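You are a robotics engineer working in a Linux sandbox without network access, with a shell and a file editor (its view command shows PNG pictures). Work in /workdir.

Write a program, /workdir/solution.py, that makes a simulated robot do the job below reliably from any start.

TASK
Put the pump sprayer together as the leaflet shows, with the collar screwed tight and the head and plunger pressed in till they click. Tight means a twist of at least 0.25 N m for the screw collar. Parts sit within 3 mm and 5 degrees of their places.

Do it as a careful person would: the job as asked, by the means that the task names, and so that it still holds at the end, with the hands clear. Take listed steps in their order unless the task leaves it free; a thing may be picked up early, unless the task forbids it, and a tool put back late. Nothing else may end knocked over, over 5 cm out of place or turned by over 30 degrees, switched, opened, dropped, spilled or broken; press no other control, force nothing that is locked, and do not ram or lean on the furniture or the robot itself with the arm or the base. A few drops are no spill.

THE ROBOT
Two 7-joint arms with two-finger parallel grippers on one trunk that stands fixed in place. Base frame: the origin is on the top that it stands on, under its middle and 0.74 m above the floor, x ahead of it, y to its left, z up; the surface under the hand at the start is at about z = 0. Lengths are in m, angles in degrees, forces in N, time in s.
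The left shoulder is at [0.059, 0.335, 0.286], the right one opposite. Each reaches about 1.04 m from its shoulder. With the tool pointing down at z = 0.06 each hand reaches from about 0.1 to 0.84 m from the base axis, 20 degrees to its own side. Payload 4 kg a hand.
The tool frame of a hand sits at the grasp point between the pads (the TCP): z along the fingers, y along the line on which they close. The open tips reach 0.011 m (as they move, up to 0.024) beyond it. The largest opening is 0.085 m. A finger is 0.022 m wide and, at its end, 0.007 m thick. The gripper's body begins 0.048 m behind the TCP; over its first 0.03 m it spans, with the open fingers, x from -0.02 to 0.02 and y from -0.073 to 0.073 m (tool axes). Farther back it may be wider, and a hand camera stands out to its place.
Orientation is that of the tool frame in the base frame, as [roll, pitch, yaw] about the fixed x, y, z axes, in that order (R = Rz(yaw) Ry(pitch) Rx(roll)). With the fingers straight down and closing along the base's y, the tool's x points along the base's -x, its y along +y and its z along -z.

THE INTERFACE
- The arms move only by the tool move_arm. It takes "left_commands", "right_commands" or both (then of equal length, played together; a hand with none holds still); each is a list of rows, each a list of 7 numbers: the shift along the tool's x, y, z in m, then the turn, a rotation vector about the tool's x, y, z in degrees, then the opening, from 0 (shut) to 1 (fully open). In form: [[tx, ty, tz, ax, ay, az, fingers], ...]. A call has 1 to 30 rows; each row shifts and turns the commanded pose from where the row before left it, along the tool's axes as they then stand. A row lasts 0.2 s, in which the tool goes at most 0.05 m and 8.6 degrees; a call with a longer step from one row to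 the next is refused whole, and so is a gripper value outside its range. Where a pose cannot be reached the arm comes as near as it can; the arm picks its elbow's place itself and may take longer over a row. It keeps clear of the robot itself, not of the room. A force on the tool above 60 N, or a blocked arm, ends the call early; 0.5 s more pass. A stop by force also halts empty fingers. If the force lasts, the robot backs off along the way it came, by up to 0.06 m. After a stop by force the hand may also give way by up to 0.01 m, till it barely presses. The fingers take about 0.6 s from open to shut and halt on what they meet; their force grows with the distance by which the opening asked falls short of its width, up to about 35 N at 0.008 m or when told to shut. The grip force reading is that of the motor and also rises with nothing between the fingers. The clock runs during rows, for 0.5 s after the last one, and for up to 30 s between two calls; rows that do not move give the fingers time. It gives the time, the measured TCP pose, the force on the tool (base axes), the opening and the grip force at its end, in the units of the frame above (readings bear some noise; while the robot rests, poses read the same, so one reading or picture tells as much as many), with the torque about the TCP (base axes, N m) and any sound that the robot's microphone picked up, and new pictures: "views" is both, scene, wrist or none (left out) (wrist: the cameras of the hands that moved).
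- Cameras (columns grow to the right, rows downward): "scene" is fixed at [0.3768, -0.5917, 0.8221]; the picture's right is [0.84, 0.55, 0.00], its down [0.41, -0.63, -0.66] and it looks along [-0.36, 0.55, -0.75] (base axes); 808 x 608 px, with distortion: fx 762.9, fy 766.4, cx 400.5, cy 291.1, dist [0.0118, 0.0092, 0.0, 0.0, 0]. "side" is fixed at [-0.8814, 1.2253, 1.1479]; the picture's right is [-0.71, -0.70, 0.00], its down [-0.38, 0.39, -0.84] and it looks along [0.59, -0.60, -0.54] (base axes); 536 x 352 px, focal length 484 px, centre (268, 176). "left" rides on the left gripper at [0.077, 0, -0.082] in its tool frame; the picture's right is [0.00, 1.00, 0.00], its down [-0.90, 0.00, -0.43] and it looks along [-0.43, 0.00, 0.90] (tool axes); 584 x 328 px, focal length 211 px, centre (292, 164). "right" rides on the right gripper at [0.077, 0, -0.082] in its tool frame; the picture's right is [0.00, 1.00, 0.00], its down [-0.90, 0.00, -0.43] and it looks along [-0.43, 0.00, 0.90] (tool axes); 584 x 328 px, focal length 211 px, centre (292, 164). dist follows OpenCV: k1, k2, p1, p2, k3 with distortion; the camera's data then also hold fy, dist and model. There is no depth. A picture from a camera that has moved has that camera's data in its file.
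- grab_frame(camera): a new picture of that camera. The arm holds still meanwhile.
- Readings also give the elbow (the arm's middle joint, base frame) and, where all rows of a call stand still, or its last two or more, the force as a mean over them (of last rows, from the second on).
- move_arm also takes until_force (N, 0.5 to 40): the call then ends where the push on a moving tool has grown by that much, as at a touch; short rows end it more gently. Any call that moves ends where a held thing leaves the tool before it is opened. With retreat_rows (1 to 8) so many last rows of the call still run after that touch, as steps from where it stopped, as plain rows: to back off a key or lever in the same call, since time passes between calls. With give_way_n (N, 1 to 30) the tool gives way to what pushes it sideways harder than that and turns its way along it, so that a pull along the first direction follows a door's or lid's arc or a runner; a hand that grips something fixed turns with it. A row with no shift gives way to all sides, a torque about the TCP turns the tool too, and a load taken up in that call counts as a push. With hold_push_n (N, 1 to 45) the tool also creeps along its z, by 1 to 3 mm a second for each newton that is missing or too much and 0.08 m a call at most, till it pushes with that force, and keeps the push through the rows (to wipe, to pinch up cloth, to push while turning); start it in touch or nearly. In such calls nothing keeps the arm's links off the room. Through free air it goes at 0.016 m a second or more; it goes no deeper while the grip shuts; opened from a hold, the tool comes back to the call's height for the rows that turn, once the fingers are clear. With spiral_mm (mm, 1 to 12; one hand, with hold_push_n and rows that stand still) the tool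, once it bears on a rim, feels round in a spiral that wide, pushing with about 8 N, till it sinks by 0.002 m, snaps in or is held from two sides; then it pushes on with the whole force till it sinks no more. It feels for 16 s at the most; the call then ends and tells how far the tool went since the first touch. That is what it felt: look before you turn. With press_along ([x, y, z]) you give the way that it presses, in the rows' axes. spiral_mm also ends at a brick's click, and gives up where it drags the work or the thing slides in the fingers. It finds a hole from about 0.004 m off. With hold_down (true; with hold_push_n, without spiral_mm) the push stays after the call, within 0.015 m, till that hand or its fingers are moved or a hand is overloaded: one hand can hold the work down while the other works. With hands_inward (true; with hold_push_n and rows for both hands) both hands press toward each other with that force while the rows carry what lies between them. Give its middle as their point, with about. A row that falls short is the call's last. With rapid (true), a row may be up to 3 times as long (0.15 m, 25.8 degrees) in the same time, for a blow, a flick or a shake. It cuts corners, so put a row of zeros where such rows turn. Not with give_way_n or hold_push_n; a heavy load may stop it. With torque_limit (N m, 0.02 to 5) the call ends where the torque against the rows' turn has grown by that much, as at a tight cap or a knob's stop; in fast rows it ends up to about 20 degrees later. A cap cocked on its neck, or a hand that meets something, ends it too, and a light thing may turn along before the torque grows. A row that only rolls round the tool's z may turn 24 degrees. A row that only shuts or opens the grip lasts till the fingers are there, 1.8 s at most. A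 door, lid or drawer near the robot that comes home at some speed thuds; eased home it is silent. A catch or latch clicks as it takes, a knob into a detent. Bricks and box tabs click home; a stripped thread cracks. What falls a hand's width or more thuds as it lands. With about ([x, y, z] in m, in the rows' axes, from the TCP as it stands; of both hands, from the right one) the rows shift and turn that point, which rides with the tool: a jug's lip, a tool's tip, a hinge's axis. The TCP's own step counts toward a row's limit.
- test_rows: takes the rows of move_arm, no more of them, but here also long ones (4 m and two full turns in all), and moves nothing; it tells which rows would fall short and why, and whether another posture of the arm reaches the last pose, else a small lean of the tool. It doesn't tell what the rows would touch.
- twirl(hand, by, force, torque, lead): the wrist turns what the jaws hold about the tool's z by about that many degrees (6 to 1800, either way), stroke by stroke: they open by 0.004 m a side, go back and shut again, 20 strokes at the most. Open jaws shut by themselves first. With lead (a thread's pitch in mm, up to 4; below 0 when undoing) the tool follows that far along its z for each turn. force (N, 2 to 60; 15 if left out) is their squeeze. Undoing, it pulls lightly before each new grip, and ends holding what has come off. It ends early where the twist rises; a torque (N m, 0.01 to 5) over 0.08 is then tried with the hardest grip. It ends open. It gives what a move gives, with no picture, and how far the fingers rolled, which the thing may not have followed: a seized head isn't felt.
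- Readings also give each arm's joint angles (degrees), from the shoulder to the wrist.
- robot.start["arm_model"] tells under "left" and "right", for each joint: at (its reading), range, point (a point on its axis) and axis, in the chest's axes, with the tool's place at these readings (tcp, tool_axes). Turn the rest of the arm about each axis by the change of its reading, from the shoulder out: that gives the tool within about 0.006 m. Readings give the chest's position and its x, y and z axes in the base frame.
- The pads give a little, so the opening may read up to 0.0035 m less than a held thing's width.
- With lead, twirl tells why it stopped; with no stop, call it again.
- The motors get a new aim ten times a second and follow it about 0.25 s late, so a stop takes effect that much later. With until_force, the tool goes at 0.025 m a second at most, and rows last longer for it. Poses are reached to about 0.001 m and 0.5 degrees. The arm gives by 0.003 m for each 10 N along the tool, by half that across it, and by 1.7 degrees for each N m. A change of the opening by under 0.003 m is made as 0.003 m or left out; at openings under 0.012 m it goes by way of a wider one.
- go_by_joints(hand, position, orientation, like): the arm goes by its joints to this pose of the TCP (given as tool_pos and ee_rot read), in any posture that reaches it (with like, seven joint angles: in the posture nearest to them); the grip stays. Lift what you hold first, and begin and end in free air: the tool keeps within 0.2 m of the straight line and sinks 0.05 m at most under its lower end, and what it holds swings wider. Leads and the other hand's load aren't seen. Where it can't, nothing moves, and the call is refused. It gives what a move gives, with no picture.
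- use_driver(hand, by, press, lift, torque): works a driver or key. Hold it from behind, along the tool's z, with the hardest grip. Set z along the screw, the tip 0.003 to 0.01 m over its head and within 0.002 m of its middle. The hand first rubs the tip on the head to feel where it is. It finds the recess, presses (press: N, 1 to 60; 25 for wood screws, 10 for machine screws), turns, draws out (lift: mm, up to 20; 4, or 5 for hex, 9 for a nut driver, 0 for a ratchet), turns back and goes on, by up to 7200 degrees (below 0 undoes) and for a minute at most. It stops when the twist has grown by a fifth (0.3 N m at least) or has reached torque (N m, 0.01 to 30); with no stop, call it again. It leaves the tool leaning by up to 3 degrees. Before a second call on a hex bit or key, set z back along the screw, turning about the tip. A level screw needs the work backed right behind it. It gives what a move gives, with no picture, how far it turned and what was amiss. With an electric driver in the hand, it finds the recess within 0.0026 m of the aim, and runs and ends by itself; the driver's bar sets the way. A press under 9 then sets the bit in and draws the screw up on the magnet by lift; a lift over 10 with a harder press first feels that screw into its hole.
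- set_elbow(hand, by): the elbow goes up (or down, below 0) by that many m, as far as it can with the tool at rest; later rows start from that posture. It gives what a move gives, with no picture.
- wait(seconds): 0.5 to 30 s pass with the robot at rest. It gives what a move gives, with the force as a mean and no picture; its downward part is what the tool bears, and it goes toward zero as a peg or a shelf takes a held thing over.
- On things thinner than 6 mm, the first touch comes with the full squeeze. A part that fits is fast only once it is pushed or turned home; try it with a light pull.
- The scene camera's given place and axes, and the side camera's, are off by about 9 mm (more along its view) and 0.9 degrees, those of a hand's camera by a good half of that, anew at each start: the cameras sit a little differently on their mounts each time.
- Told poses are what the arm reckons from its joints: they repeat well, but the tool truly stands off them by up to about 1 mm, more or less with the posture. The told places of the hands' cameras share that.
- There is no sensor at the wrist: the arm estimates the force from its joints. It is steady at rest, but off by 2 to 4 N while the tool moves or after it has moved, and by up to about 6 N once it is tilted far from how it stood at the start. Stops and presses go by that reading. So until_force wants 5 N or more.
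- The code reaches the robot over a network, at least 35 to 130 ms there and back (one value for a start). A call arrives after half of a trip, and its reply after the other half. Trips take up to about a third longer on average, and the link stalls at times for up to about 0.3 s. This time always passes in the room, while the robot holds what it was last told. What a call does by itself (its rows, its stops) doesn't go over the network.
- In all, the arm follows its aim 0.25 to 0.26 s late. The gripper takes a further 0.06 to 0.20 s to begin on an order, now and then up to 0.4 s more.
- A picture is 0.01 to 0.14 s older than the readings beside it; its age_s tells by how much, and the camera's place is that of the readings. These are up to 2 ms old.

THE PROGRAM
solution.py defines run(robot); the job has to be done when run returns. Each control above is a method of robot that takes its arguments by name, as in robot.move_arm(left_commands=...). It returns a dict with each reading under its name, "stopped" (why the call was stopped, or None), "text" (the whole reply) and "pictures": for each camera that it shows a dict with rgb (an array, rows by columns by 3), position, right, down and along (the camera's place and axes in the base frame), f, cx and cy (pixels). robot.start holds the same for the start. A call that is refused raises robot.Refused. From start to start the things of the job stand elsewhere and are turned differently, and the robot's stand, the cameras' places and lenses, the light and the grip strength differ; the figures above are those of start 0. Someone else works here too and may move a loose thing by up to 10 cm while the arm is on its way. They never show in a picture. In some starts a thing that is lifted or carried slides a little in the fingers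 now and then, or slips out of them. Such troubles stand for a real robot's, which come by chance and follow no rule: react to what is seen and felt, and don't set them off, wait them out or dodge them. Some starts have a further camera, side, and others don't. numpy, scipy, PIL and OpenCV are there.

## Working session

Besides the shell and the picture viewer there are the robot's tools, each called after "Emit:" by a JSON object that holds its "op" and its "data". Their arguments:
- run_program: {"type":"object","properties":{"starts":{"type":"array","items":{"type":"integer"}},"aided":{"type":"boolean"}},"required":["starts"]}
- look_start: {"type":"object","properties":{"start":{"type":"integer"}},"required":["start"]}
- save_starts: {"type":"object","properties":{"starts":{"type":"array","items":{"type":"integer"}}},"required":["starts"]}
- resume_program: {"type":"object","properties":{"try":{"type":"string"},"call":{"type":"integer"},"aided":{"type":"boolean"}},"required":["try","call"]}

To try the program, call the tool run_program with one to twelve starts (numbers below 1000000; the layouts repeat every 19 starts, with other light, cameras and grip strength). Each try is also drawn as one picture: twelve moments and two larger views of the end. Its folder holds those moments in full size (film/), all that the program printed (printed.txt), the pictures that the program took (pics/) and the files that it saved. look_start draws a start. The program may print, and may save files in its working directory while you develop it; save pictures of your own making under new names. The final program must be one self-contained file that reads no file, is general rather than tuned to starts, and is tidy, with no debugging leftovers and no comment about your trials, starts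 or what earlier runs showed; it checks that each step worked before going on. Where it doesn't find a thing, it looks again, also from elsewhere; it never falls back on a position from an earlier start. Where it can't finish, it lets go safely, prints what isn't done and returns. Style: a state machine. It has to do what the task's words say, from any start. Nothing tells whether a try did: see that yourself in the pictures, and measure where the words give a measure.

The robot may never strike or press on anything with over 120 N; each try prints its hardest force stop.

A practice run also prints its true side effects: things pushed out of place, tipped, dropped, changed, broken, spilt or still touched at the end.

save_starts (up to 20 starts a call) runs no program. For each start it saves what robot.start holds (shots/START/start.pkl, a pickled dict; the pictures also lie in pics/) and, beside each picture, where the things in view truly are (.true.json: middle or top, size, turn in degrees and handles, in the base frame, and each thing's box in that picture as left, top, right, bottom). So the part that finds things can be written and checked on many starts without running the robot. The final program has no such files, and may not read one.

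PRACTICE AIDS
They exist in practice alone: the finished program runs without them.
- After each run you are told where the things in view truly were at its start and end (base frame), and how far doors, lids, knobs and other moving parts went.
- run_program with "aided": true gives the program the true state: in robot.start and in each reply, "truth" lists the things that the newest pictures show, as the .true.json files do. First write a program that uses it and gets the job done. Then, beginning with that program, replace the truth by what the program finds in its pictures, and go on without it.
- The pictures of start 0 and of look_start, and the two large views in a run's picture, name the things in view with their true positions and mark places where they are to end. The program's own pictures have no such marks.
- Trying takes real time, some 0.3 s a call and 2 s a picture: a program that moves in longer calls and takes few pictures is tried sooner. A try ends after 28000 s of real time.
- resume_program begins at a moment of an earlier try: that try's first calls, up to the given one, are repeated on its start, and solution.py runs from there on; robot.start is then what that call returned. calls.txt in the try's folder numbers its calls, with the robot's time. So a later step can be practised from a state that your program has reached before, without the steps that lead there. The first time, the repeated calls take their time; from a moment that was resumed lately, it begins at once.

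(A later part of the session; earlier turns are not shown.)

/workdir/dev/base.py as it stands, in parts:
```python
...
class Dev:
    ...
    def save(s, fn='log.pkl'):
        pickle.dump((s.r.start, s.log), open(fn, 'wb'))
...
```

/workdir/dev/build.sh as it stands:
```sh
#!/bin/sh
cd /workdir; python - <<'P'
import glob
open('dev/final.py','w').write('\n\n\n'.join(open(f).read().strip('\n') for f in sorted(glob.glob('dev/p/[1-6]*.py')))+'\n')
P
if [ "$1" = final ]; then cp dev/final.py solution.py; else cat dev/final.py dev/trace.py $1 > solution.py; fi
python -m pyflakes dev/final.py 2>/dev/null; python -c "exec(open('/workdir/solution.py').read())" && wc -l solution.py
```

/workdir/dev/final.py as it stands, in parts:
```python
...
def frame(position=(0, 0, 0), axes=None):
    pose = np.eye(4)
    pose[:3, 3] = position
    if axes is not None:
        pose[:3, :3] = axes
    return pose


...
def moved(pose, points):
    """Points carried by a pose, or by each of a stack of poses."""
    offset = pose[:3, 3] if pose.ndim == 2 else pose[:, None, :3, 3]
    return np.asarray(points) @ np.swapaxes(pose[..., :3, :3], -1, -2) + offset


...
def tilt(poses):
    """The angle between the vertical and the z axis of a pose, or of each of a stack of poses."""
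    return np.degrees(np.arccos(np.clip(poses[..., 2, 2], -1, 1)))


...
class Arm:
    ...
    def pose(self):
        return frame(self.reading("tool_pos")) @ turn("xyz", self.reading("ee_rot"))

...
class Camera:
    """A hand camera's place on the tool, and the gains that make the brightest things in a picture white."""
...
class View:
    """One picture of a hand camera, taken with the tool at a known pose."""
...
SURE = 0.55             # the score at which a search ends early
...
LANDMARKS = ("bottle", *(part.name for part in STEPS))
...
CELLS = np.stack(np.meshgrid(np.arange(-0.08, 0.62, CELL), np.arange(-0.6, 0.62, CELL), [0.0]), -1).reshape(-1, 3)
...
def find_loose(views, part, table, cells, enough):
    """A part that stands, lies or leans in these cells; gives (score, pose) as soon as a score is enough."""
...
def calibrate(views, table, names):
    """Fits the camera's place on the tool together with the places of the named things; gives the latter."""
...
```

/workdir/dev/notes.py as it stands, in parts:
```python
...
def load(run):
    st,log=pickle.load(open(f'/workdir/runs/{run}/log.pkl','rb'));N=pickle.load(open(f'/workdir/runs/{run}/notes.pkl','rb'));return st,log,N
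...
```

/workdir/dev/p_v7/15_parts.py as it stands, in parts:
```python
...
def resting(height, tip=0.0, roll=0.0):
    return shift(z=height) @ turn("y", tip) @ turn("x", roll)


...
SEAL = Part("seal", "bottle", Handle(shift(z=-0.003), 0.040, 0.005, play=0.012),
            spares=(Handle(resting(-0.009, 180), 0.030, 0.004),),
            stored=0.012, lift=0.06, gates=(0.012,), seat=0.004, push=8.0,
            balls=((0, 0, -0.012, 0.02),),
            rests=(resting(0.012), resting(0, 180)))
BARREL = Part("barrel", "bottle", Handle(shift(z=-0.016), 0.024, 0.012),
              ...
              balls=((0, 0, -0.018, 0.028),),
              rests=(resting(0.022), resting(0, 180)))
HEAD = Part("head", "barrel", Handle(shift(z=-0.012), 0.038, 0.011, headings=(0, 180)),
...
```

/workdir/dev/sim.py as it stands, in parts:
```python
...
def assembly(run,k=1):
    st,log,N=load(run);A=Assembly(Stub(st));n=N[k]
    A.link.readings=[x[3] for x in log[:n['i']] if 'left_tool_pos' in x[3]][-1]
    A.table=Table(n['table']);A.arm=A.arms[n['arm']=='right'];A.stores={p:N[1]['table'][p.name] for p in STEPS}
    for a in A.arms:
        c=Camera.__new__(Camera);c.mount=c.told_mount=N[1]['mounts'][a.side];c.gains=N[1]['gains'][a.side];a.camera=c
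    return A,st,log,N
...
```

Emit:
{"op": "run_program", "data": {"starts": [777012,777013,777014,777015,777016,777017,777018,777019,777020,777021,777022,777023]}}

```text
start 777012: the program ran to its end; ended at 578 s after 174 calls; force stops 0; side effects: none; picture: runs/077_start777012/film.png
truly, at the start (base frame, m): neck seal middle [0.212, 0.108, 0.006], turned -67.0 degrees; pump barrel middle [0.23, 0.27, 0.092], turned -90.0 degrees; screw collar middle [0.013, -0.108, 0.011], turned -66.0 degrees; sprayer head middle [0.25, -0.248, 0.025], turned -90.0 degrees; pump plunger middle [0.23, 0.21, 0.099], turned -90.0 degrees; sprayer leaflet middle [0.481, 0.056, 0.133], turned -101.0 degrees; sprayer bottle middle [0.21, 0.0, 0.069], turned -90.0 degrees
truly, at the end (base frame, m): neck seal middle [0.21, 0.0, 0.127], turned -83.0 degrees; pump barrel middle [0.21, 0.0, 0.095], turned -89.0 degrees; screw collar middle [0.21, 0.0, 0.13], turned -45.0 degrees; sprayer head middle [0.21, 0.002, 0.157], turned -90.0 degrees; pump plunger middle [0.21, 0.0, 0.142], turned -120.0 degrees; glass polish tub middle [0.58, 0.52, 0.045], turned -72.0 degrees
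The sprayer is assembled.

start 777013: the program ran to its end; ended at 579 s after 175 calls; force stops 0; side effects: none; picture: runs/077_start777013/film.png
truly, at the start (base frame, m): neck seal middle [0.081, 0.244, 0.006], turned -93.0 degrees; pump barrel middle [0.23, 0.27, 0.092], turned -90.0 degrees; screw collar middle [0.089, -0.197, 0.011], turned -69.0 degrees; sprayer head middle [0.25, -0.248, 0.025], turned -90.0 degrees; pump plunger middle [0.23, 0.21, 0.099], turned -90.0 degrees; sprayer leaflet middle [0.467, -0.084, 0.133], turned -70.0 degrees; sprayer bottle middle [0.21, 0.0, 0.069], turned -90.0 degrees
truly, at the end (base frame, m): neck seal middle [0.21, 0.0, 0.127], turned -99.0 degrees; pump barrel middle [0.209, 0.0, 0.095], turned -90.0 degrees; screw collar middle [0.21, 0.0, 0.13], turned -48.0 degrees; sprayer head middle [0.209, 0.002, 0.156], turned -91.0 degrees; pump plunger middle [0.209, 0.0, 0.142], turned -120.0 degrees; glass polish tub middle [0.58, 0.52, 0.045], turned -72.0 degrees
The sprayer is assembled.

start 777014: the program ran to its end; ended at 619 s after 195 calls; force stops 0; side effects: none; picture: runs/077_start777014/film.png
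truly, at the start (base frame, m): neck seal middle [0.145, 0.13, 0.006], turned -110.0 degrees; pump barrel middle [0.23, 0.17, 0.092], turned -90.0 degrees; screw collar middle [0.036, -0.176, 0.011], turned -91.0 degrees; sprayer head middle [0.25, -0.348, 0.025], turned -90.0 degrees; pump plunger middle [0.23, 0.11, 0.099], turned -90.0 degrees; sprayer leaflet middle [0.503, -0.011, 0.133], turned -98.0 degrees; sprayer bottle middle [0.21, -0.1, 0.069], turned -90.0 degrees
truly, at the end (base frame, m): neck seal middle [0.21, -0.1, 0.127], turned -142.0 degrees; pump barrel middle [0.21, -0.099, 0.095], turned -89.0 degrees; screw collar middle [0.21, -0.1, 0.13], turned -73.0 degrees; sprayer head middle [0.21, -0.097, 0.157], turned -90.0 degrees; pump plunger middle [0.21, -0.099, 0.142], turned -100.0 degrees
lift (head): it has slipped out of the fingers
The sprayer is assembled.

start 777015: the program ran to its end; ended at 586 s after 171 calls; force stops 0; side effects: none; picture: runs/077_start777015/film.png
truly, at the start (base frame, m): neck seal middle [0.139, 0.11, 0.006], turned -58.0 degrees; pump barrel middle [0.23, 0.27, 0.092], turned -90.0 degrees; screw collar middle [0.11, -0.227, 0.011], turned -52.0 degrees; sprayer head middle [0.25, -0.248, 0.025], turned -90.0 degrees; pump plunger middle [0.23, 0.21, 0.099], turned -90.0 degrees; sprayer leaflet middle [0.531, 0.068, 0.133], turned -90.0 degrees; sprayer bottle middle [0.21, 0.0, 0.069], turned -90.0 degrees
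truly, at the end (base frame, m): neck seal middle [0.21, 0.001, 0.127], turned -59.0 degrees; pump barrel middle [0.21, 0.001, 0.095], turned -83.0 degrees; screw collar middle [0.21, 0.0, 0.13], turned -35.0 degrees; sprayer head middle [0.21, 0.003, 0.157], turned -90.0 degrees; pump plunger middle [0.21, 0.001, 0.142], turned -121.0 degrees; glass polish tub middle [0.58, 0.52, 0.045], turned -72.0 degrees
The sprayer is assembled.

start 777016: the program ran to its end; ended at 673 s after 190 calls; force stops 0; side effects: none; picture: runs/077_start777016/film.png
truly, at the start (base frame, m): neck seal middle [0.168, 0.168, 0.006], turned -108.0 degrees; pump barrel middle [0.23, 0.27, 0.092], turned -90.0 degrees; screw collar middle [0.129, -0.101, 0.011], turned -94.0 degrees; sprayer head middle [0.25, -0.248, 0.025], turned -90.0 degrees; pump plunger middle [0.23, 0.21, 0.099], turned -90.0 degrees; sprayer leaflet middle [0.404, -0.103, 0.133], turned -90.0 degrees; glass polish tub middle [0.58, 0.52, 0.045], turned -72.0 degrees; sprayer bottle middle [0.21, 0.0, 0.069], turned -90.0 degrees
truly, at the end (base frame, m): neck seal middle [0.21, 0.0, 0.127], turned -108.0 degrees; pump barrel middle [0.209, 0.001, 0.095], turned -79.0 degrees; screw collar middle [0.21, 0.0, 0.13], turned -97.0 degrees; sprayer head middle [0.209, 0.003, 0.157], turned -90.0 degrees; pump plunger middle [0.209, 0.001, 0.142], turned -120.0 degrees; glass polish tub middle [0.58, 0.52, 0.045], turned -72.0 degrees
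The sprayer is assembled.

start 777017: the program ran to its end; ended at 561 s after 177 calls; force stops 0; side effects: none; picture: runs/077_start777017/film.png
truly, at the start (base frame, m): neck seal middle [0.055, 0.111, 0.006], turned -81.0 degrees; pump barrel middle [0.23, 0.27, 0.092], turned -90.0 degrees; screw collar middle [0.034, -0.103, 0.011], turned -82.0 degrees; sprayer head middle [0.25, -0.248, 0.025], turned -90.0 degrees; pump plunger middle [0.23, 0.21, 0.099], turned -90.0 degrees; sprayer leaflet middle [0.452, -0.031, 0.133], turned -74.0 degrees; sprayer bottle middle [0.21, 0.0, 0.069], turned -90.0 degrees; glass polish tub middle [0.58, 0.52, 0.045], turned -72.0 degrees
truly, at the end (base frame, m): neck seal middle [0.21, 0.0, 0.127], turned -109.0 degrees; pump barrel middle [0.21, 0.0, 0.095], turned -90.0 degrees; screw collar middle [0.21, 0.0, 0.13], turned -65.0 degrees; sprayer head middle [0.21, 0.002, 0.157], turned -91.0 degrees; pump plunger middle [0.21, 0.0, 0.142], turned -120.0 degrees
The sprayer is assembled.

start 777018: the program ran to its end; ended at 607 s after 187 calls; force stops 0; side effects: none; picture: runs/077_start777018/film.png
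truly, at the start (base frame, m): neck seal middle [0.115, 0.158, 0.006], turned -56.0 degrees; pump barrel middle [0.23, 0.27, 0.092], turned -90.0 degrees; screw collar middle [0.167, -0.179, 0.011], turned -122.0 degrees; sprayer head middle [0.25, -0.248, 0.025], turned -90.0 degrees; pump plunger middle [0.23, 0.21, 0.099], turned -90.0 degrees; sprayer leaflet middle [0.482, 0.116, 0.133], turned -72.0 degrees; sprayer bottle middle [0.21, 0.0, 0.069], turned -90.0 degrees
truly, at the end (base frame, m): neck seal middle [0.21, 0.0, 0.127], turned -85.0 degrees; pump barrel middle [0.211, 0.0, 0.095], turned -85.0 degrees; screw collar middle [0.21, 0.0, 0.13], turned -126.0 degrees; sprayer head middle [0.211, 0.002, 0.157], turned -91.0 degrees; pump plunger middle [0.211, 0.0, 0.142], turned -120.0 degrees
take (seal): it is not where it was last seen
The sprayer is assembled.

start 777019: the program ran to its end; ended at 566 s after 180 calls; force stops 0; side effects: none; picture: runs/077_start777019/film.png
truly, at the start (base frame, m): neck seal middle [0.13, 0.23, 0.006], turned -97.0 degrees; pump barrel middle [0.23, 0.27, 0.092], turned -90.0 degrees; screw collar middle [0.111, -0.144, 0.011], turned -113.0 degrees; sprayer head middle [0.25, -0.248, 0.025], turned -90.0 degrees; pump plunger middle [0.23, 0.21, 0.099], turned -90.0 degrees; glass polish tub middle [0.58, 0.52, 0.045], turned -72.0 degrees; sprayer leaflet middle [0.394, 0.057, 0.133], turned -90.0 degrees; sprayer bottle middle [0.21, 0.0, 0.069], turned -90.0 degrees
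truly, at the end (base frame, m): neck seal middle [0.21, -0.001, 0.127], turned -112.0 degrees; pump barrel middle [0.211, 0.0, 0.095], turned -89.0 degrees; screw collar middle [0.21, 0.0, 0.13], turned -119.0 degrees; sprayer head middle [0.211, 0.002, 0.157], turned -90.0 degrees; pump plunger middle [0.211, 0.0, 0.142], turned -120.0 degrees; glass polish tub middle [0.58, 0.52, 0.045], turned -72.0 degrees
The sprayer is assembled.

start 777020: the program ran to its end; ended at 591 s after 176 calls; force stops 0; side effects: none; picture: runs/077_start777020/film.png
truly, at the start (base frame, m): neck seal middle [0.152, 0.093, 0.006], turned -56.0 degrees; pump barrel middle [0.23, 0.22, 0.092], turned -90.0 degrees; screw collar middle [0.05, -0.132, 0.011], turned -96.0 degrees; sprayer head middle [0.25, -0.298, 0.025], turned -90.0 degrees; pump plunger middle [0.23, 0.16, 0.099], turned -90.0 degrees; sprayer leaflet middle [0.418, -0.059, 0.133], turned -81.0 degrees; sprayer bottle middle [0.21, -0.05, 0.069], turned -90.0 degrees
truly, at the end (base frame, m): neck seal middle [0.21, -0.051, 0.127], turned -64.0 degrees; pump barrel middle [0.21, -0.052, 0.095], turned -78.0 degrees; screw collar middle [0.21, -0.05, 0.13], turned -76.0 degrees; sprayer head middle [0.209, -0.05, 0.157], turned -90.0 degrees; pump plunger middle [0.21, -0.052, 0.142], turned -120.0 degrees
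The sprayer is assembled.

start 777021: the program ran to its end; ended at 579 s after 178 calls; force stops 0; side effects: none; picture: runs/077_start777021/film.png
truly, at the start (base frame, m): neck seal middle [0.038, 0.217, 0.006], turned -113.0 degrees; pump barrel middle [0.23, 0.27, 0.092], turned -90.0 degrees; screw collar middle [0.034, -0.193, 0.011], turned -76.0 degrees; sprayer head middle [0.25, -0.248, 0.025], turned -90.0 degrees; pump plunger middle [0.23, 0.21, 0.099], turned -90.0 degrees; sprayer leaflet middle [0.451, -0.062, 0.133], turned -73.0 degrees; sprayer bottle middle [0.21, 0.0, 0.069], turned -90.0 degrees; glass polish tub middle [0.58, 0.52, 0.045], turned -72.0 degrees
truly, at the end (base frame, m): neck seal middle [0.21, -0.001, 0.127], turned -146.0 degrees; pump barrel middle [0.21, -0.001, 0.095], turned -85.0 degrees; screw collar middle [0.21, 0.0, 0.13], turned -49.0 degrees; sprayer head middle [0.209, 0.001, 0.157], turned -90.0 degrees; pump plunger middle [0.21, -0.001, 0.142], turned -121.0 degrees; glass polish tub middle [0.58, 0.52, 0.045], turned -72.0 degrees
The sprayer is assembled.

start 777022: the program ran to its end; ended at 508 s after 135 calls; force stops 0; side effects: pump seal is still touched; picture: runs/077_start777022/film.png
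truly, at the start (base frame, m): neck seal middle [0.141, 0.185, 0.006], turned -93.0 degrees; pump barrel middle [0.23, 0.27, 0.092], turned -90.0 degrees; screw collar middle [0.166, -0.161, 0.011], turned -62.0 degrees; sprayer head middle [0.25, -0.248, 0.025], turned -90.0 degrees; pump plunger middle [0.23, 0.21, 0.099], turned -90.0 degrees; sprayer leaflet middle [0.479, -0.026, 0.133], turned -71.0 degrees; sprayer bottle middle [0.21, 0.0, 0.069], turned -90.0 degrees; glass polish tub middle [0.58, 0.52, 0.045], turned -72.0 degrees
truly, at the end (base frame, m): neck seal middle [0.023, 0.279, 0.02], turned -47.0 degrees; pump barrel middle [0.23, 0.27, 0.092], turned -90.0 degrees; screw collar middle [0.166, -0.161, 0.011], turned -62.0 degrees; sprayer head middle [0.25, -0.248, 0.025], turned -90.0 degrees; pump plunger middle [0.23, 0.21, 0.099], turned -90.0 degrees; glass polish tub middle [0.58, 0.52, 0.045], turned -72.0 degrees
take (seal): it is not where it was last seen
lift (seal): it has slipped out of the fingers
lift (seal): it has slipped out of the fingers
search (seal): the seal is nowhere to be seen
search (seal): the seal is nowhere to be seen
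search (seal): the seal is nowhere to be seen
Not done: seal, barrel, collar, head, plunger.

start 777023: the program ran to its end; ended at 675 s after 202 calls; force stops 0; side effects: none; picture: runs/077_start777023/film.png
truly, at the start (base frame, m): neck seal middle [0.039, 0.197, 0.006], turned -101.0 degrees; pump barrel middle [0.23, 0.27, 0.092], turned -90.0 degrees; screw collar middle [0.089, -0.16, 0.011], turned -78.0 degrees; sprayer head middle [0.25, -0.248, 0.025], turned -90.0 degrees; pump plunger middle [0.23, 0.21, 0.099], turned -90.0 degrees; sprayer leaflet middle [0.453, 0.074, 0.133], turned -109.0 degrees; sprayer bottle middle [0.21, 0.0, 0.069], turned -90.0 degrees
truly, at the end (base frame, m): neck seal middle [0.21, -0.001, 0.127], turned -124.0 degrees; pump barrel middle [0.21, -0.001, 0.095], turned -89.0 degrees; screw collar middle [0.21, 0.0, 0.13], turned -63.0 degrees; sprayer head middle [0.21, 0.001, 0.157], turned -90.0 degrees; pump plunger middle [0.21, -0.001, 0.142], turned -120.0 degrees; glass polish tub middle [0.58, 0.52, 0.045], turned -72.0 degrees
lift (head): it has slipped out of the fingers
The sprayer is assembled.
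```

```bash
cd /workdir; R=runs/077_start777022; sed -n 30,140p $R/calls.txt | awk '{printf "%s:%s:%s ",$1,$2,substr($4,1,2)}'; cat > dev/mont2.py <<'E'
import sys,glob
from PIL import Image,ImageDraw
R,a,b=sys.argv[1],int(sys.argv[2]),int(sys.argv[3]);C=int(sys.argv[4]) if len(sys.argv)>4 else 4
fs=[f for f in sorted(glob.glob(f'runs/{R}/pics/*.png')) if a<=int(f.split('/')[-1][:3])<=b]
W=1752//C;H=W*328//584
im=Image.new('RGB',(W*C,H*((len(fs)+C-1)//C)))
for i,f in enumerate(fs):
    a=Image.open(f).convert('RGB').resize((W,H));ImageDraw.Draw(a).text((3,3),f.split('/')[-1],fill=(255,255,0));im.paste(a,(i%C*W,i//C*H))
im.save('v/a.png')
E
python dev/mont2.py 077_start777022 50 140
```

```text
30:130.6:go 31:131.4:mo 32:138.3:go 33:139.1:mo 34:146.1:go 35:146.9:mo 36:155.2:mo 37:167.9:go 38:168.9:mo 39:169.7:mo 40:170.8:mo 41:172.8:mo 42:173.6:mo 43:174.7:mo 44:175.9:mo 45:176.8:mo 46:180.2:go 47:181.7:mo 48:182.5:mo 49:190.8:go 50:191.6:mo 51:195.0:mo 52:204.9:go 53:205.7:mo 54:206.8:mo 55:208.8:mo 56:209.7:mo 57:211.3:mo 58:214.5:mo 59:216.3:mo 60:217.5:mo 61:220.8:go 62:222.2:mo 63:223.0:mo 64:231.3:go 65:232.3:mo 66:238.6:go 67:239.4:mo 68:243.8:go 69:247.2:go 70:251.1:go 71:254.9:go 72:255.7:mo 73:256.6:mo 74:263.6:go 75:264.4:mo 76:271.2:go 77:272.2:mo 78:273.0:mo 79:278.2:mo 80:284.9:go 81:285.7:mo 82:286.8:mo 83:288.8:mo 84:289.6:mo 85:291.4:mo 86:294.6:mo 87:296.2:mo 88:297.4:mo 89:301.5:go 90:302.7:mo 91:303.5:mo 92:314.8:go 93:315.6:mo 94:329.5:go 95:330.3:mo 96:336.8:go 97:337.6:mo 98:343.5:go 99:344.3:mo 100:357.9:go 101:358.7:mo 102:363.2:mo 103:364.4:mo 104:369.5:go 105:370.7:mo 106:371.5:mo 107:382.8:go 108:383.6:mo 109:397.5:go 110:398.3:mo 111:404.5:go 112:405.3:mo 113:411.2:go 114:412.0:mo 115:425.4:go 116:426.2:mo 117:430.2:mo 118:431.4:mo 119:436.4:go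 120:437.8:mo 121:438.6:mo 122:449.9:go 123:450.7:mo 124:464.6:go 125:465.4:mo 126:471.9:go 127:472.7:mo 128:478.5:go 129:479.3:mo 130:492.6:go 131:493.4:mo 132:497.4:mo 133:498.7:mo 134:503.3:go 135:507.9:go 
```

View /workdir/v/a.png

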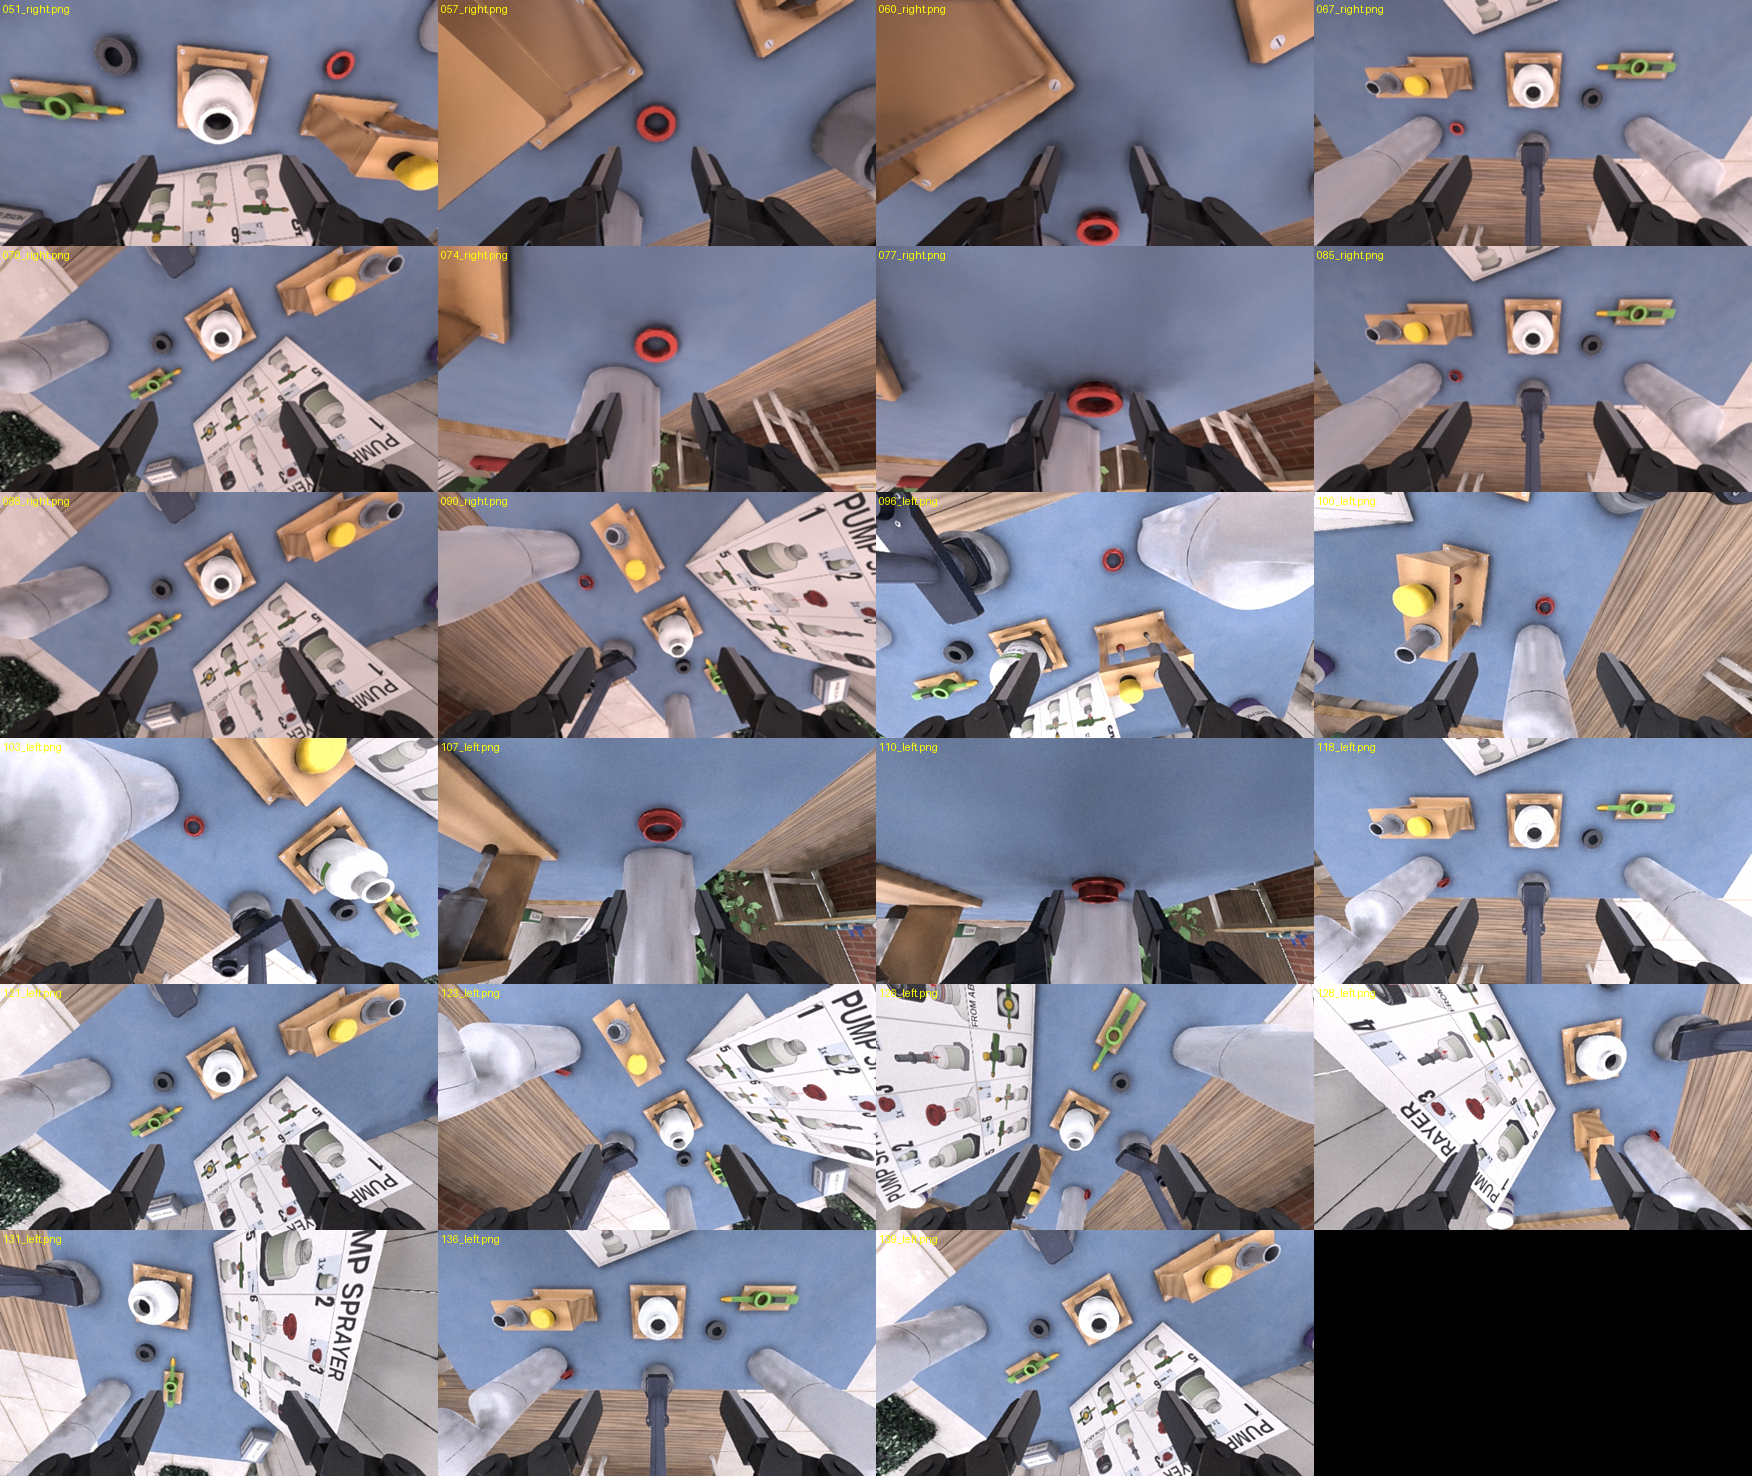

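```bash
cd /workdir; cp solution.py dev/final_v7.py; cat dev/trace.py | head -60; cat > solution.py <<'E'
import numpy as np
def run(robot):
    def say(r,l):
        print(l,r['right_tool_pos'],r['right_ee_rot'],r['right_gripper_width'],r['right_grip_force'],r['right_force'],r.get('stopped'),[(t['centre'],t['tilt'],t['size']) for t in r.get('truth',[]) if 'seal' in t['name']])
    r=robot.move_arm(right_commands=[[0]*6+[0.052/0.085]],views='wrist');say(r,'open')
    r=robot.move_arm(right_commands=[[0]*6+[0]]*2,views='wrist');say(r,'shut')
    r=robot.move_arm(right_commands=[[0]*6+[0]]*2,views='wrist');say(r,'shut')
    from scipy.spatial.transform import Rotation as R
    M=R.from_euler('xyz',r['right_ee_rot'],degrees=True).as_matrix()
    for i in range(4):
        r=robot.move_arm(right_commands=[[*(M.T@[0,0,0.005]),0,0,0,0]]*2,views='wrist');say(r,'up')
E
```

```text
# ---- development wrapper
import pickle, traceback, time as _time
LOG=[];NOTES=[]
def pack(r):
    r={k:v for k,v in r.items() if k not in('text',)}
    if r.get('pictures'): r['pictures']={k:{**{a:b for a,b in p.items() if a!='rgb'},'png':cv2.imencode('.png',p['rgb'])[1].tobytes()} for k,p in r['pictures'].items()}
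    return r
class Spy:
    def __init__(s,robot): s._r=robot;s.start=robot.start;s.Refused=robot.Refused;s.tag=''
    def __getattr__(s,n):
        def f(**kw):
            try:r=getattr(s._r,n)(**kw)
            except s.Refused as e: LOG.append((s.tag,n,kw,{'refused':str(e)}));raise
            LOG.append((s.tag,n,kw,pack(r)))
            return {k:v for k,v in r.items() if k!='truth'}
        return f
STATES='survey calibrate_other_hand search approach take carry aim fit check press tighten loosen recover give_up finish lift put_back inspect lay_down set_down turn_over straighten level coax'.split()
def _wrap(name):
    fn=getattr(Assembly,name)
    def g(self):
        spy=self.link.robot;spy.tag=self.part.name+':'+name;part=self.part;t=_time.process_time();err=None
        try: return fn(self)
        except Setback as e: err=str(e);raise
        finally:
            NOTES.append(dict(i=len(LOG),state=name,part=part.name,err=err,table={k:v.copy() for k,v in self.table.items()},grip=None if self.grip is None else self.grip.copy(),taken=None if self.taken is None else self.taken.copy(),arm=self.arm.side,
                mounts={a.side:a.camera.mount.copy() for a in self.arms if a.camera},gains={a.side:a.camera.gains for a in self.arms if a.camera},cpu=_time.process_time()-t,time=self.link.readings.get('time'),scores=SCORES[:]));SCORES.clear()
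    g.__name__=name;setattr(Assembly,name,g)
for _n in STATES:
    if hasattr(Assembly,_n):_wrap(_n)
SCORES=[]
def _rec(name):
    fn=globals()[name]
    def g(*a,**k):
        r=fn(*a,**k);SCORES.append((name,round(float(r[0]),2)));return r
    globals()[name]=g
for _n in('sighting','track','search','find_loose','find_leaflet',"find_heading"):_rec(_n)
_mh=Assembly.measure_host
def _mh2(self):
    global follow
    f=follow;_rec('follow')
    try: return _mh(self)
    finally: follow=f
Assembly.measure_host=_mh2
def run(robot):
    spy=Spy(robot)
    try: Assembly(spy).run()
    finally:
        pickle.dump((pack(robot.start),LOG),open('log.pkl','wb'));pickle.dump(NOTES,open('notes.pkl','wb'))
```

Emit:
{"op": "resume_program", "data": {"try": "077_start777022", "call": 56, "aided": true}}

```text
start 777022: the program ran to its end; ended at 218 s after 7 calls; force stops 0; side effects: pump seal is still touched; picture: runs/078_start777022/film.png
truly, at the start (base frame, m): neck seal middle [0.141, 0.185, 0.006], turned -93.0 degrees; pump barrel middle [0.23, 0.27, 0.092], turned -90.0 degrees; screw collar middle [0.166, -0.161, 0.011], turned -62.0 degrees; sprayer head middle [0.25, -0.248, 0.025], turned -90.0 degrees; pump plunger middle [0.23, 0.21, 0.099], turned -90.0 degrees; sprayer leaflet middle [0.479, -0.026, 0.133], turned -71.0 degrees; sprayer bottle middle [0.21, 0.0, 0.069], turned -90.0 degrees; glass polish tub middle [0.58, 0.52, 0.045], turned -72.0 degrees
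truly, at the end (base frame, m): neck seal middle [0.069, 0.231, 0.046], turned -100.0 degrees; pump barrel middle [0.23, 0.27, 0.092], turned -90.0 degrees; screw collar middle [0.166, -0.161, 0.011], turned -62.0 degrees; sprayer head middle [0.25, -0.248, 0.025], turned -90.0 degrees; pump plunger middle [0.23, 0.21, 0.099], turned -90.0 degrees; sprayer bottle middle [0.21, 0.0, 0.069], turned -90.0 degrees; glass polish tub middle [0.58, 0.52, 0.045], turned -72.0 degrees
open [0.0743, 0.2244, 0.0269] [-180.0, 25.1, -55.2] 0.052 0.1 [-0.2, 0.5, -0.2] None [([0.069, 0.231, 0.006], 0, [0.041, 0.041, 0.012])]
shut [0.0745, 0.2242, 0.0267] [-179.9, 25.2, -55.0] 0.018 32.2 [0.0, 2.0, -0.9] None [([0.069, 0.232, 0.006], 0, [0.041, 0.041, 0.012])]
shut [0.0745, 0.2242, 0.0268] [-179.9, 25.2, -55.0] 0.018 31.8 [0.0, 2.0, -0.9] None [([0.069, 0.232, 0.006], 0, [0.041, 0.041, 0.012])]
up [0.0747, 0.224, 0.0374] [-179.9, 25.2, -55.0] 0.018 31.7 [-0.3, 0.8, -0.3] None [([0.069, 0.231, 0.017], 0, [0.041, 0.041, 0.012])]
up [0.0738, 0.2242, 0.0467] [-179.9, 25.2, -55.0] 0.018 31.8 [-0.7, -0.1, -1.2] None [([0.068, 0.231, 0.026], 0, [0.041, 0.041, 0.012])]
up [0.0741, 0.2242, 0.0571] [-179.9, 25.2, -55.0] 0.018 32.2 [-0.4, 0.0, -1.4] None [([0.069, 0.232, 0.036], 0, [0.041, 0.041, 0.012])]
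up [0.0742, 0.2242, 0.0667] [-179.9, 25.2, -54.9] 0.018 32.1 [0.7, 0.4, -1.3] None [([0.069, 0.231, 0.046], 0, [0.041, 0.041, 0.012])]
```

```bash
cd /workdir; cat > solution.py <<'E'
import numpy as np
def run(robot):
    def say(r,l):
        print(l,r['time'],r['right_tool_pos'],r['right_gripper_width'],r['right_grip_force'],r['right_force'],r.get('stopped'),r.get('heard'),[(t['centre'],t['tilt']) for t in r.get('truth',[]) if 'seal' in t['name']])
    r=robot.move_arm(right_commands=[[0]*6+[0]]*2,views='wrist');say(r,'shut')
    from scipy.spatial.transform import Rotation as R
    M=R.from_euler('xyz',r['right_ee_rot'],degrees=True).as_matrix()
    r=robot.move_arm(right_commands=[[*(M.T@[0,0,0.005]),0,0,0,0]]*12,until_force=12,views='wrist');say(r,'up')
    for i in range(3):
        r=robot.move_arm(right_commands=[[0]*6+[0]]*2,views='wrist');say(r,'still')
E
```

```text
(no output)
```

Emit:
{"op": "resume_program", "data": {"try": "077_start777022", "call": 56, "aided": true}}

```text
start 777022: the program ran to its end; ended at 218 s after 5 calls; force stops 0; side effects: pump seal is still touched; picture: runs/079_start777022/film.png
truly, at the start (base frame, m): neck seal middle [0.141, 0.185, 0.006], turned -93.0 degrees; pump barrel middle [0.23, 0.27, 0.092], turned -90.0 degrees; screw collar middle [0.166, -0.161, 0.011], turned -62.0 degrees; sprayer head middle [0.25, -0.248, 0.025], turned -90.0 degrees; pump plunger middle [0.23, 0.21, 0.099], turned -90.0 degrees; sprayer leaflet middle [0.479, -0.026, 0.133], turned -71.0 degrees; sprayer bottle middle [0.21, 0.0, 0.069], turned -90.0 degrees; glass polish tub middle [0.58, 0.52, 0.045], turned -72.0 degrees
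truly, at the end (base frame, m): neck seal middle [0.069, 0.231, 0.064], turned -100.0 degrees; pump barrel middle [0.23, 0.27, 0.092], turned -90.0 degrees; screw collar middle [0.166, -0.161, 0.011], turned -62.0 degrees; sprayer head middle [0.25, -0.248, 0.025], turned -90.0 degrees; pump plunger middle [0.23, 0.21, 0.099], turned -90.0 degrees; sprayer bottle middle [0.21, 0.0, 0.069], turned -90.0 degrees; glass polish tub middle [0.58, 0.52, 0.045], turned -72.0 degrees
shut 211.3 [0.0742, 0.2246, 0.0289] 0.018 31.4 [-0.5, -0.9, 2.2] None None [([0.069, 0.232, 0.006], 2)]
up 214.6 [0.074, 0.2241, 0.0866] 0.018 31.5 [-0.2, -0.4, -0.6] None None [([0.069, 0.231, 0.064], 2)]
still 215.6 [0.0742, 0.224, 0.0866] 0.018 31.8 [-0.1, -0.3, -0.5] None None [([0.069, 0.231, 0.064], 2)]
still 216.6 [0.0742, 0.224, 0.0866] 0.018 31.9 [-0.2, -0.3, -0.5] None None [([0.069, 0.231, 0.064], 2)]
still 217.6 [0.0742, 0.224, 0.0866] 0.018 31.8 [-0.2, -0.4, -0.5] None None [([0.069, 0.231, 0.064], 2)]
```

```bash
cd /workdir; cat > solution.py <<'E'
import numpy as np
def run(robot):
    def say(r,l):
        print(l,r['time'],r['right_tool_pos'],r['right_gripper_width'],r['right_grip_force'],r['right_force'],r.get('stopped'),r.get('heard'),[(t['centre'],t['tilt']) for t in r.get('truth',[]) if 'seal' in t['name']])
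    say(robot.start,'start');print(robot.start['text'][:1500])
    for i in range(2):
        r=robot.move_arm(right_commands=[[0]*6+[0]]*1,views='wrist');say(r,'still')
E
```

```text
(no output)
```

Emit:
{"op": "resume_program", "data": {"try": "077_start777022", "call": 58, "aided": true}}

```text
start 777022: the program ran to its end; ended at 216 s after 2 calls; force stops 0; side effects: pump seal is still touched; picture: runs/080_start777022/film.png
truly, at the start (base frame, m): neck seal middle [0.141, 0.185, 0.006], turned -93.0 degrees; pump barrel middle [0.23, 0.27, 0.092], turned -90.0 degrees; screw collar middle [0.166, -0.161, 0.011], turned -62.0 degrees; sprayer head middle [0.25, -0.248, 0.025], turned -90.0 degrees; pump plunger middle [0.23, 0.21, 0.099], turned -90.0 degrees; sprayer leaflet middle [0.479, -0.026, 0.133], turned -71.0 degrees; sprayer bottle middle [0.21, 0.0, 0.069], turned -90.0 degrees; glass polish tub middle [0.58, 0.52, 0.045], turned -72.0 degrees
truly, at the end (base frame, m): neck seal middle [0.07, 0.231, 0.065], turned -100.0 degrees; pump barrel middle [0.23, 0.27, 0.092], turned -90.0 degrees; screw collar middle [0.166, -0.161, 0.011], turned -62.0 degrees; sprayer head middle [0.25, -0.248, 0.025], turned -90.0 degrees; pump plunger middle [0.23, 0.21, 0.099], turned -90.0 degrees; sprayer bottle middle [0.21, 0.0, 0.069], turned -90.0 degrees; glass polish tub middle [0.58, 0.52, 0.045], turned -72.0 degrees
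start 214.4 [0.0747, 0.2243, 0.087] 0.018 31.6 [0.5, 0.9, -0.3] None None [([0.07, 0.231, 0.066], 0)]
time: 214.4
left_tool_pos: [0.3, 0.6002, 0.3796]
left_ee_rot: [179.9, -0.1, 44.9]
left_force: [-0.2, 0.9, -1.0]
left_wrist_torque: [0.03, -0.14, -0.25]
left_gripper_width: 0.0852
left_grip_force: 0.0
left_joint angles: [-44.8, 6.3, 4.5, 86.4, -0.6, 87.2, 4.3]
left_elbow: [0.089, 0.3669, 0.7041]
right_tool_pos: [0.0747, 0.2243, 0.087]
right_ee_rot: [-179.9, 25.2, -55.1]
right_force: [0.5, 0.9, -0.3]
right_wrist_torque: [-0.31, 0.31, -0.1]
right_gripper_width: 0.018
right_grip_force: 31.6
right_joint angles: [78.8, 38.5, 0.5, 103.7, -44.1, 26.6, -95.6]
right_elbow: [0.116, -0.074, 0.615]
right joints allow a turn about the tool's z of: [100.0, -360.0]
chest position: [-0.0001, 0.0, 0.2857]
chest axes: [[1.0, 0.0, 0.0], [0.0, 1.0, 0.0], [0.0, 0.0, 1.0]]
still 215.2 [0.0748, 0.2241, 0.0865] 0.018 31.9 [0.6, 0.9, -0.2] None None [([0.07, 0.231, 0.065], 0)]
still 216.0 [0.0748, 0.2241, 0.0866] 0.018 31.7 [0.6, 0.9, -0.3] None None [([0.07, 0.231, 0.065], 0)]
```

```bash
cd /workdir; export OMP_NUM_THREADS=1; cp dev/final_v7.py solution.py; cat runs/077_start777022/pics/118_left.json; ls runs/077_start777022/pics/*.png | xargs -n1 basename | tr '\n' ' '; cat dev/sim.py | head -60; cat dev/t_fallen.py | head -50
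```

```text
{"position": [0.2968, -0.0005, 0.4415], "right": [0.0034, -1.0, -0.0028], "down": [-0.9031, -0.0043, 0.4295], "along": [-0.4295, 0.0011, -0.9031], "f": 211.3, "cx": 292.0, "cy": 164.0, "age_s": 0.043}000_left.png 000_right.png 000_scene.png 000_side.png 010_left.png 013_left.png 016_left.png 019_left.png 021_left.png 024_left.png 027_left.png 036_right.png 039_right.png 042_right.png 045_right.png 048_right.png 051_right.png 057_right.png 060_right.png 067_right.png 070_right.png 074_right.png 077_right.png 085_right.png 088_right.png 090_right.png 096_left.png 100_left.png 103_left.png 107_left.png 110_left.png 118_left.png 121_left.png 123_left.png 126_left.png 128_left.png 131_left.png 136_left.png 139_left.png 141_left.png 144_left.png 146_left.png 148_left.png 154_left.png 157_left.png 159_left.png 161_left.png 164_left.png 166_left.png """offline stand-ins: an Assembly with the table of a logged run"""
exec(open('/workdir/dev/notes.py').read().split("if __name__")[0])
class Stub:
    class Refused(Exception):pass
    def __init__(s,start):s.start=start
def assembly(run,k=1):
    st,log,N=load(run);A=Assembly(Stub(st));n=N[k]
    A.link.readings=[x[3] for x in log[:n['i']] if 'left_tool_pos' in x[3]][-1]
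    A.table=Table(n['table']);A.arm=A.arms[n['arm']=='right'];A.stores={p:N[1]['table'][p.name] for p in STEPS}
    for a in A.arms:
        c=Camera.__new__(Camera);c.mount=c.told_mount=N[1]['mounts'][a.side];c.gains=N[1]['gains'][a.side];a.camera=c
    return A,st,log,N
def logview(A,r):
    side,p=list(r['pictures'].items())[0];p=dict(p,rgb=cv2.imdecode(np.frombuffer(p['png'],np.uint8),1))
    return View(p,A.arms[side=='right'].camera,toolpose(r,side),r[side+'_gripper_width'])
exec(open('/workdir/dev/sim.py').read())
RESTS={'seal':((0.012,0,0),(0,0,180),(0.02,0,90)),'collar':((0.022,0,0),(0,0,180),(0.026,0,90)),
 'barrel':((0.024,0,83.4),(0.072,0,64),(0.112,0,46),(0.013,0,100)),
 'plunger':((0.018,0,84.9),(0.118,0,0),(0.056,0,65),(0.084,0,47),(0.016,0,102)),
 'head':((0.031,0,0),(0,180,0),(0.019,90,0),(0.019,-90,0))}
def rating(views,name,pose,covers):
    return np.mean(sorted(score([v],SHAPES[name],pose,covers) for v in views)[-3:])
def settle(views,name,pose,covers):
    shape=SHAPES[name]
    views=[v for v in views if len(Outline(v,shape,pose,covers).points)>=FEWEST_POINTS]
    if not views:return 0,pose
    shifts=grid(*[(a,0.012,0.002) for a in range(3)]);turns=grid(*[(a,15,3) for a in (3,4,5)])
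    for _ in range(2):
        about=frame(centre(name,pose))
        pose=follow(views,shape,pose,about,[shifts,turns],(0.01,0.01,0.01,10,10,10),covers)[1]
    return rating(views,name,pose,covers),pose
def job(a):
    run,name=a;A,st,log,N=assembly(run);T=truth_at(st,log,len(log));tr=T[NAMES[name]]
    if tr['centre'][2]<0:return None
    views=[logview(A,r) for t,n,kw,r in log if t=='lookout' and r.get('pictures')]
    for p in STEPS:A.table.pop(p.name)
    covers=A.table.covers(name);t0=time.process_time();out=[]
    for h,x,y in RESTS[name]:
        fit,pose=search(views[:3],name,[shift(z=h)@turn('x',x)@turn('y',y)],covers)
        if pose is None:continue
        f2,p2=settle(views,name,pose,covers)
        out.append((f2,fit,rating(views,name,pose,covers),np.linalg.norm(centre(name,p2)-tr['centre'])*1e3,tilt(p2),x+y,p2))
    out.sort(key=lambda o:-o[0])
    return f"{run[9:]} {name} t{tr['tilt']} {time.process_time()-t0:.0f}s "+' | '.join('%.2f(%.2f %.2f) e%.0f t%.0f s%d'%o[:6] for o in out[:3])
if __name__=='__main__':
    runs=sorted(f.split('/')[3] for f in glob.glob('/workdir/runs/022*/notes.pkl'))
    with Pool(2) as P:
        for o in P.imap(job,[(r,n) for n in sys.argv[1].split(',') for r in runs]):
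            if o:print(o,flush=True)
```

```bash
cd /workdir; export OMP_NUM_THREADS=1; python - <<'E'
s=open('dev/p/15_parts.py').read()
s=s.replace("rests=(resting(0.012), resting(0, 180)))","rests=(resting(0.012), resting(0, 180), resting(0.02, 90)))")
s=s.replace("rests=(resting(0.022), resting(0, 180)))","rests=(resting(0.022), resting(0, 180), resting(0.026, 90)))")
open('dev/p/15_parts.py','w').write(s)
E
dev/build.sh; cat > dev/t_edge.py <<'E'
exec(open('/workdir/dev/sim.py').read())
import json
from PIL import Image
A,st,log,N=assembly('067_start720')
R='/workdir/runs/077_start777022/pics/'
MOUNT=frame((0.077,0,-0.082),Rotation.from_matrix(np.array([[0,1,0],[-0.903,0,-0.43],[-0.43,0,0.903]]).T).as_matrix())
cams={}
def view(n):
    f=glob.glob(R+'%03d_*.png'%n)[0];side=f.split('_')[-1][:-4];p=json.load(open(f[:-3]+'json'));p['rgb']=np.array(Image.open(f).convert('RGB'))
    tool=frame(p['position'],Rotation.from_matrix(np.array([p[k] for k in('right','down','along')]).T).as_matrix())@np.linalg.inv(MOUNT)
    if side not in cams:cams[side]=Camera(p,tool)
    return View(p,cams[side],tool,0.085)
vs=[view(n) for n in(10,13,16,19,21,24,27)]
A.table.update(calibrate(vs,A.table,LANDMARKS))
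L=[view(n) for n in(118,121,123,126,128,131)]
for k in range(2,7):
    t=time.process_time();fit,pose=find_loose(L[:k][::-1],SEAL,A.table,CELLS,SURE)
    print(k,round(fit,2),None if pose is None else (moved(pose,(0,0,-0.006)).round(3),tilt(pose).round(),pose[:3,2].round(2)),round(time.process_time()-t,1))
E
python dev/t_edge.py; python - <<'E'
from PIL import Image
R='/workdir/runs/077_start777022/pics/'
im=Image.new('RGB',(1600,400))
for i,(n,x,y) in enumerate(((118,173,190),(123,167,118),(126,282,282),(128,453,203))):
    im.paste(Image.open(R+'%d_left.png'%n).convert('RGB').crop((x-25,y-25,x+25,y+25)).resize((400,400),Image.BICUBIC),(400*i,0))
im.save('/workdir/v/a.png')
E
```

```text
1831 solution.py
2 0.41 (array([0.024, 0.281, 0.02 ]), np.float64(90.0), array([0.91, 0.42, 0.  ])) 1.0
3 0.33 (array([0.023, 0.281, 0.02 ]), np.float64(90.0), array([0.91, 0.42, 0.  ])) 1.5
4 0.36 (array([0.022, 0.286, 0.02 ]), np.float64(90.0), array([1.  , 0.07, 0.  ])) 3.1
5 0.38 (array([0.022, 0.285, 0.02 ]), np.float64(90.0), array([1.  , 0.07, 0.  ])) 4.1
6 0.38 (array([0.022, 0.285, 0.02 ]), np.float64(90.0), array([1.  , 0.07, 0.  ])) 4.1
```

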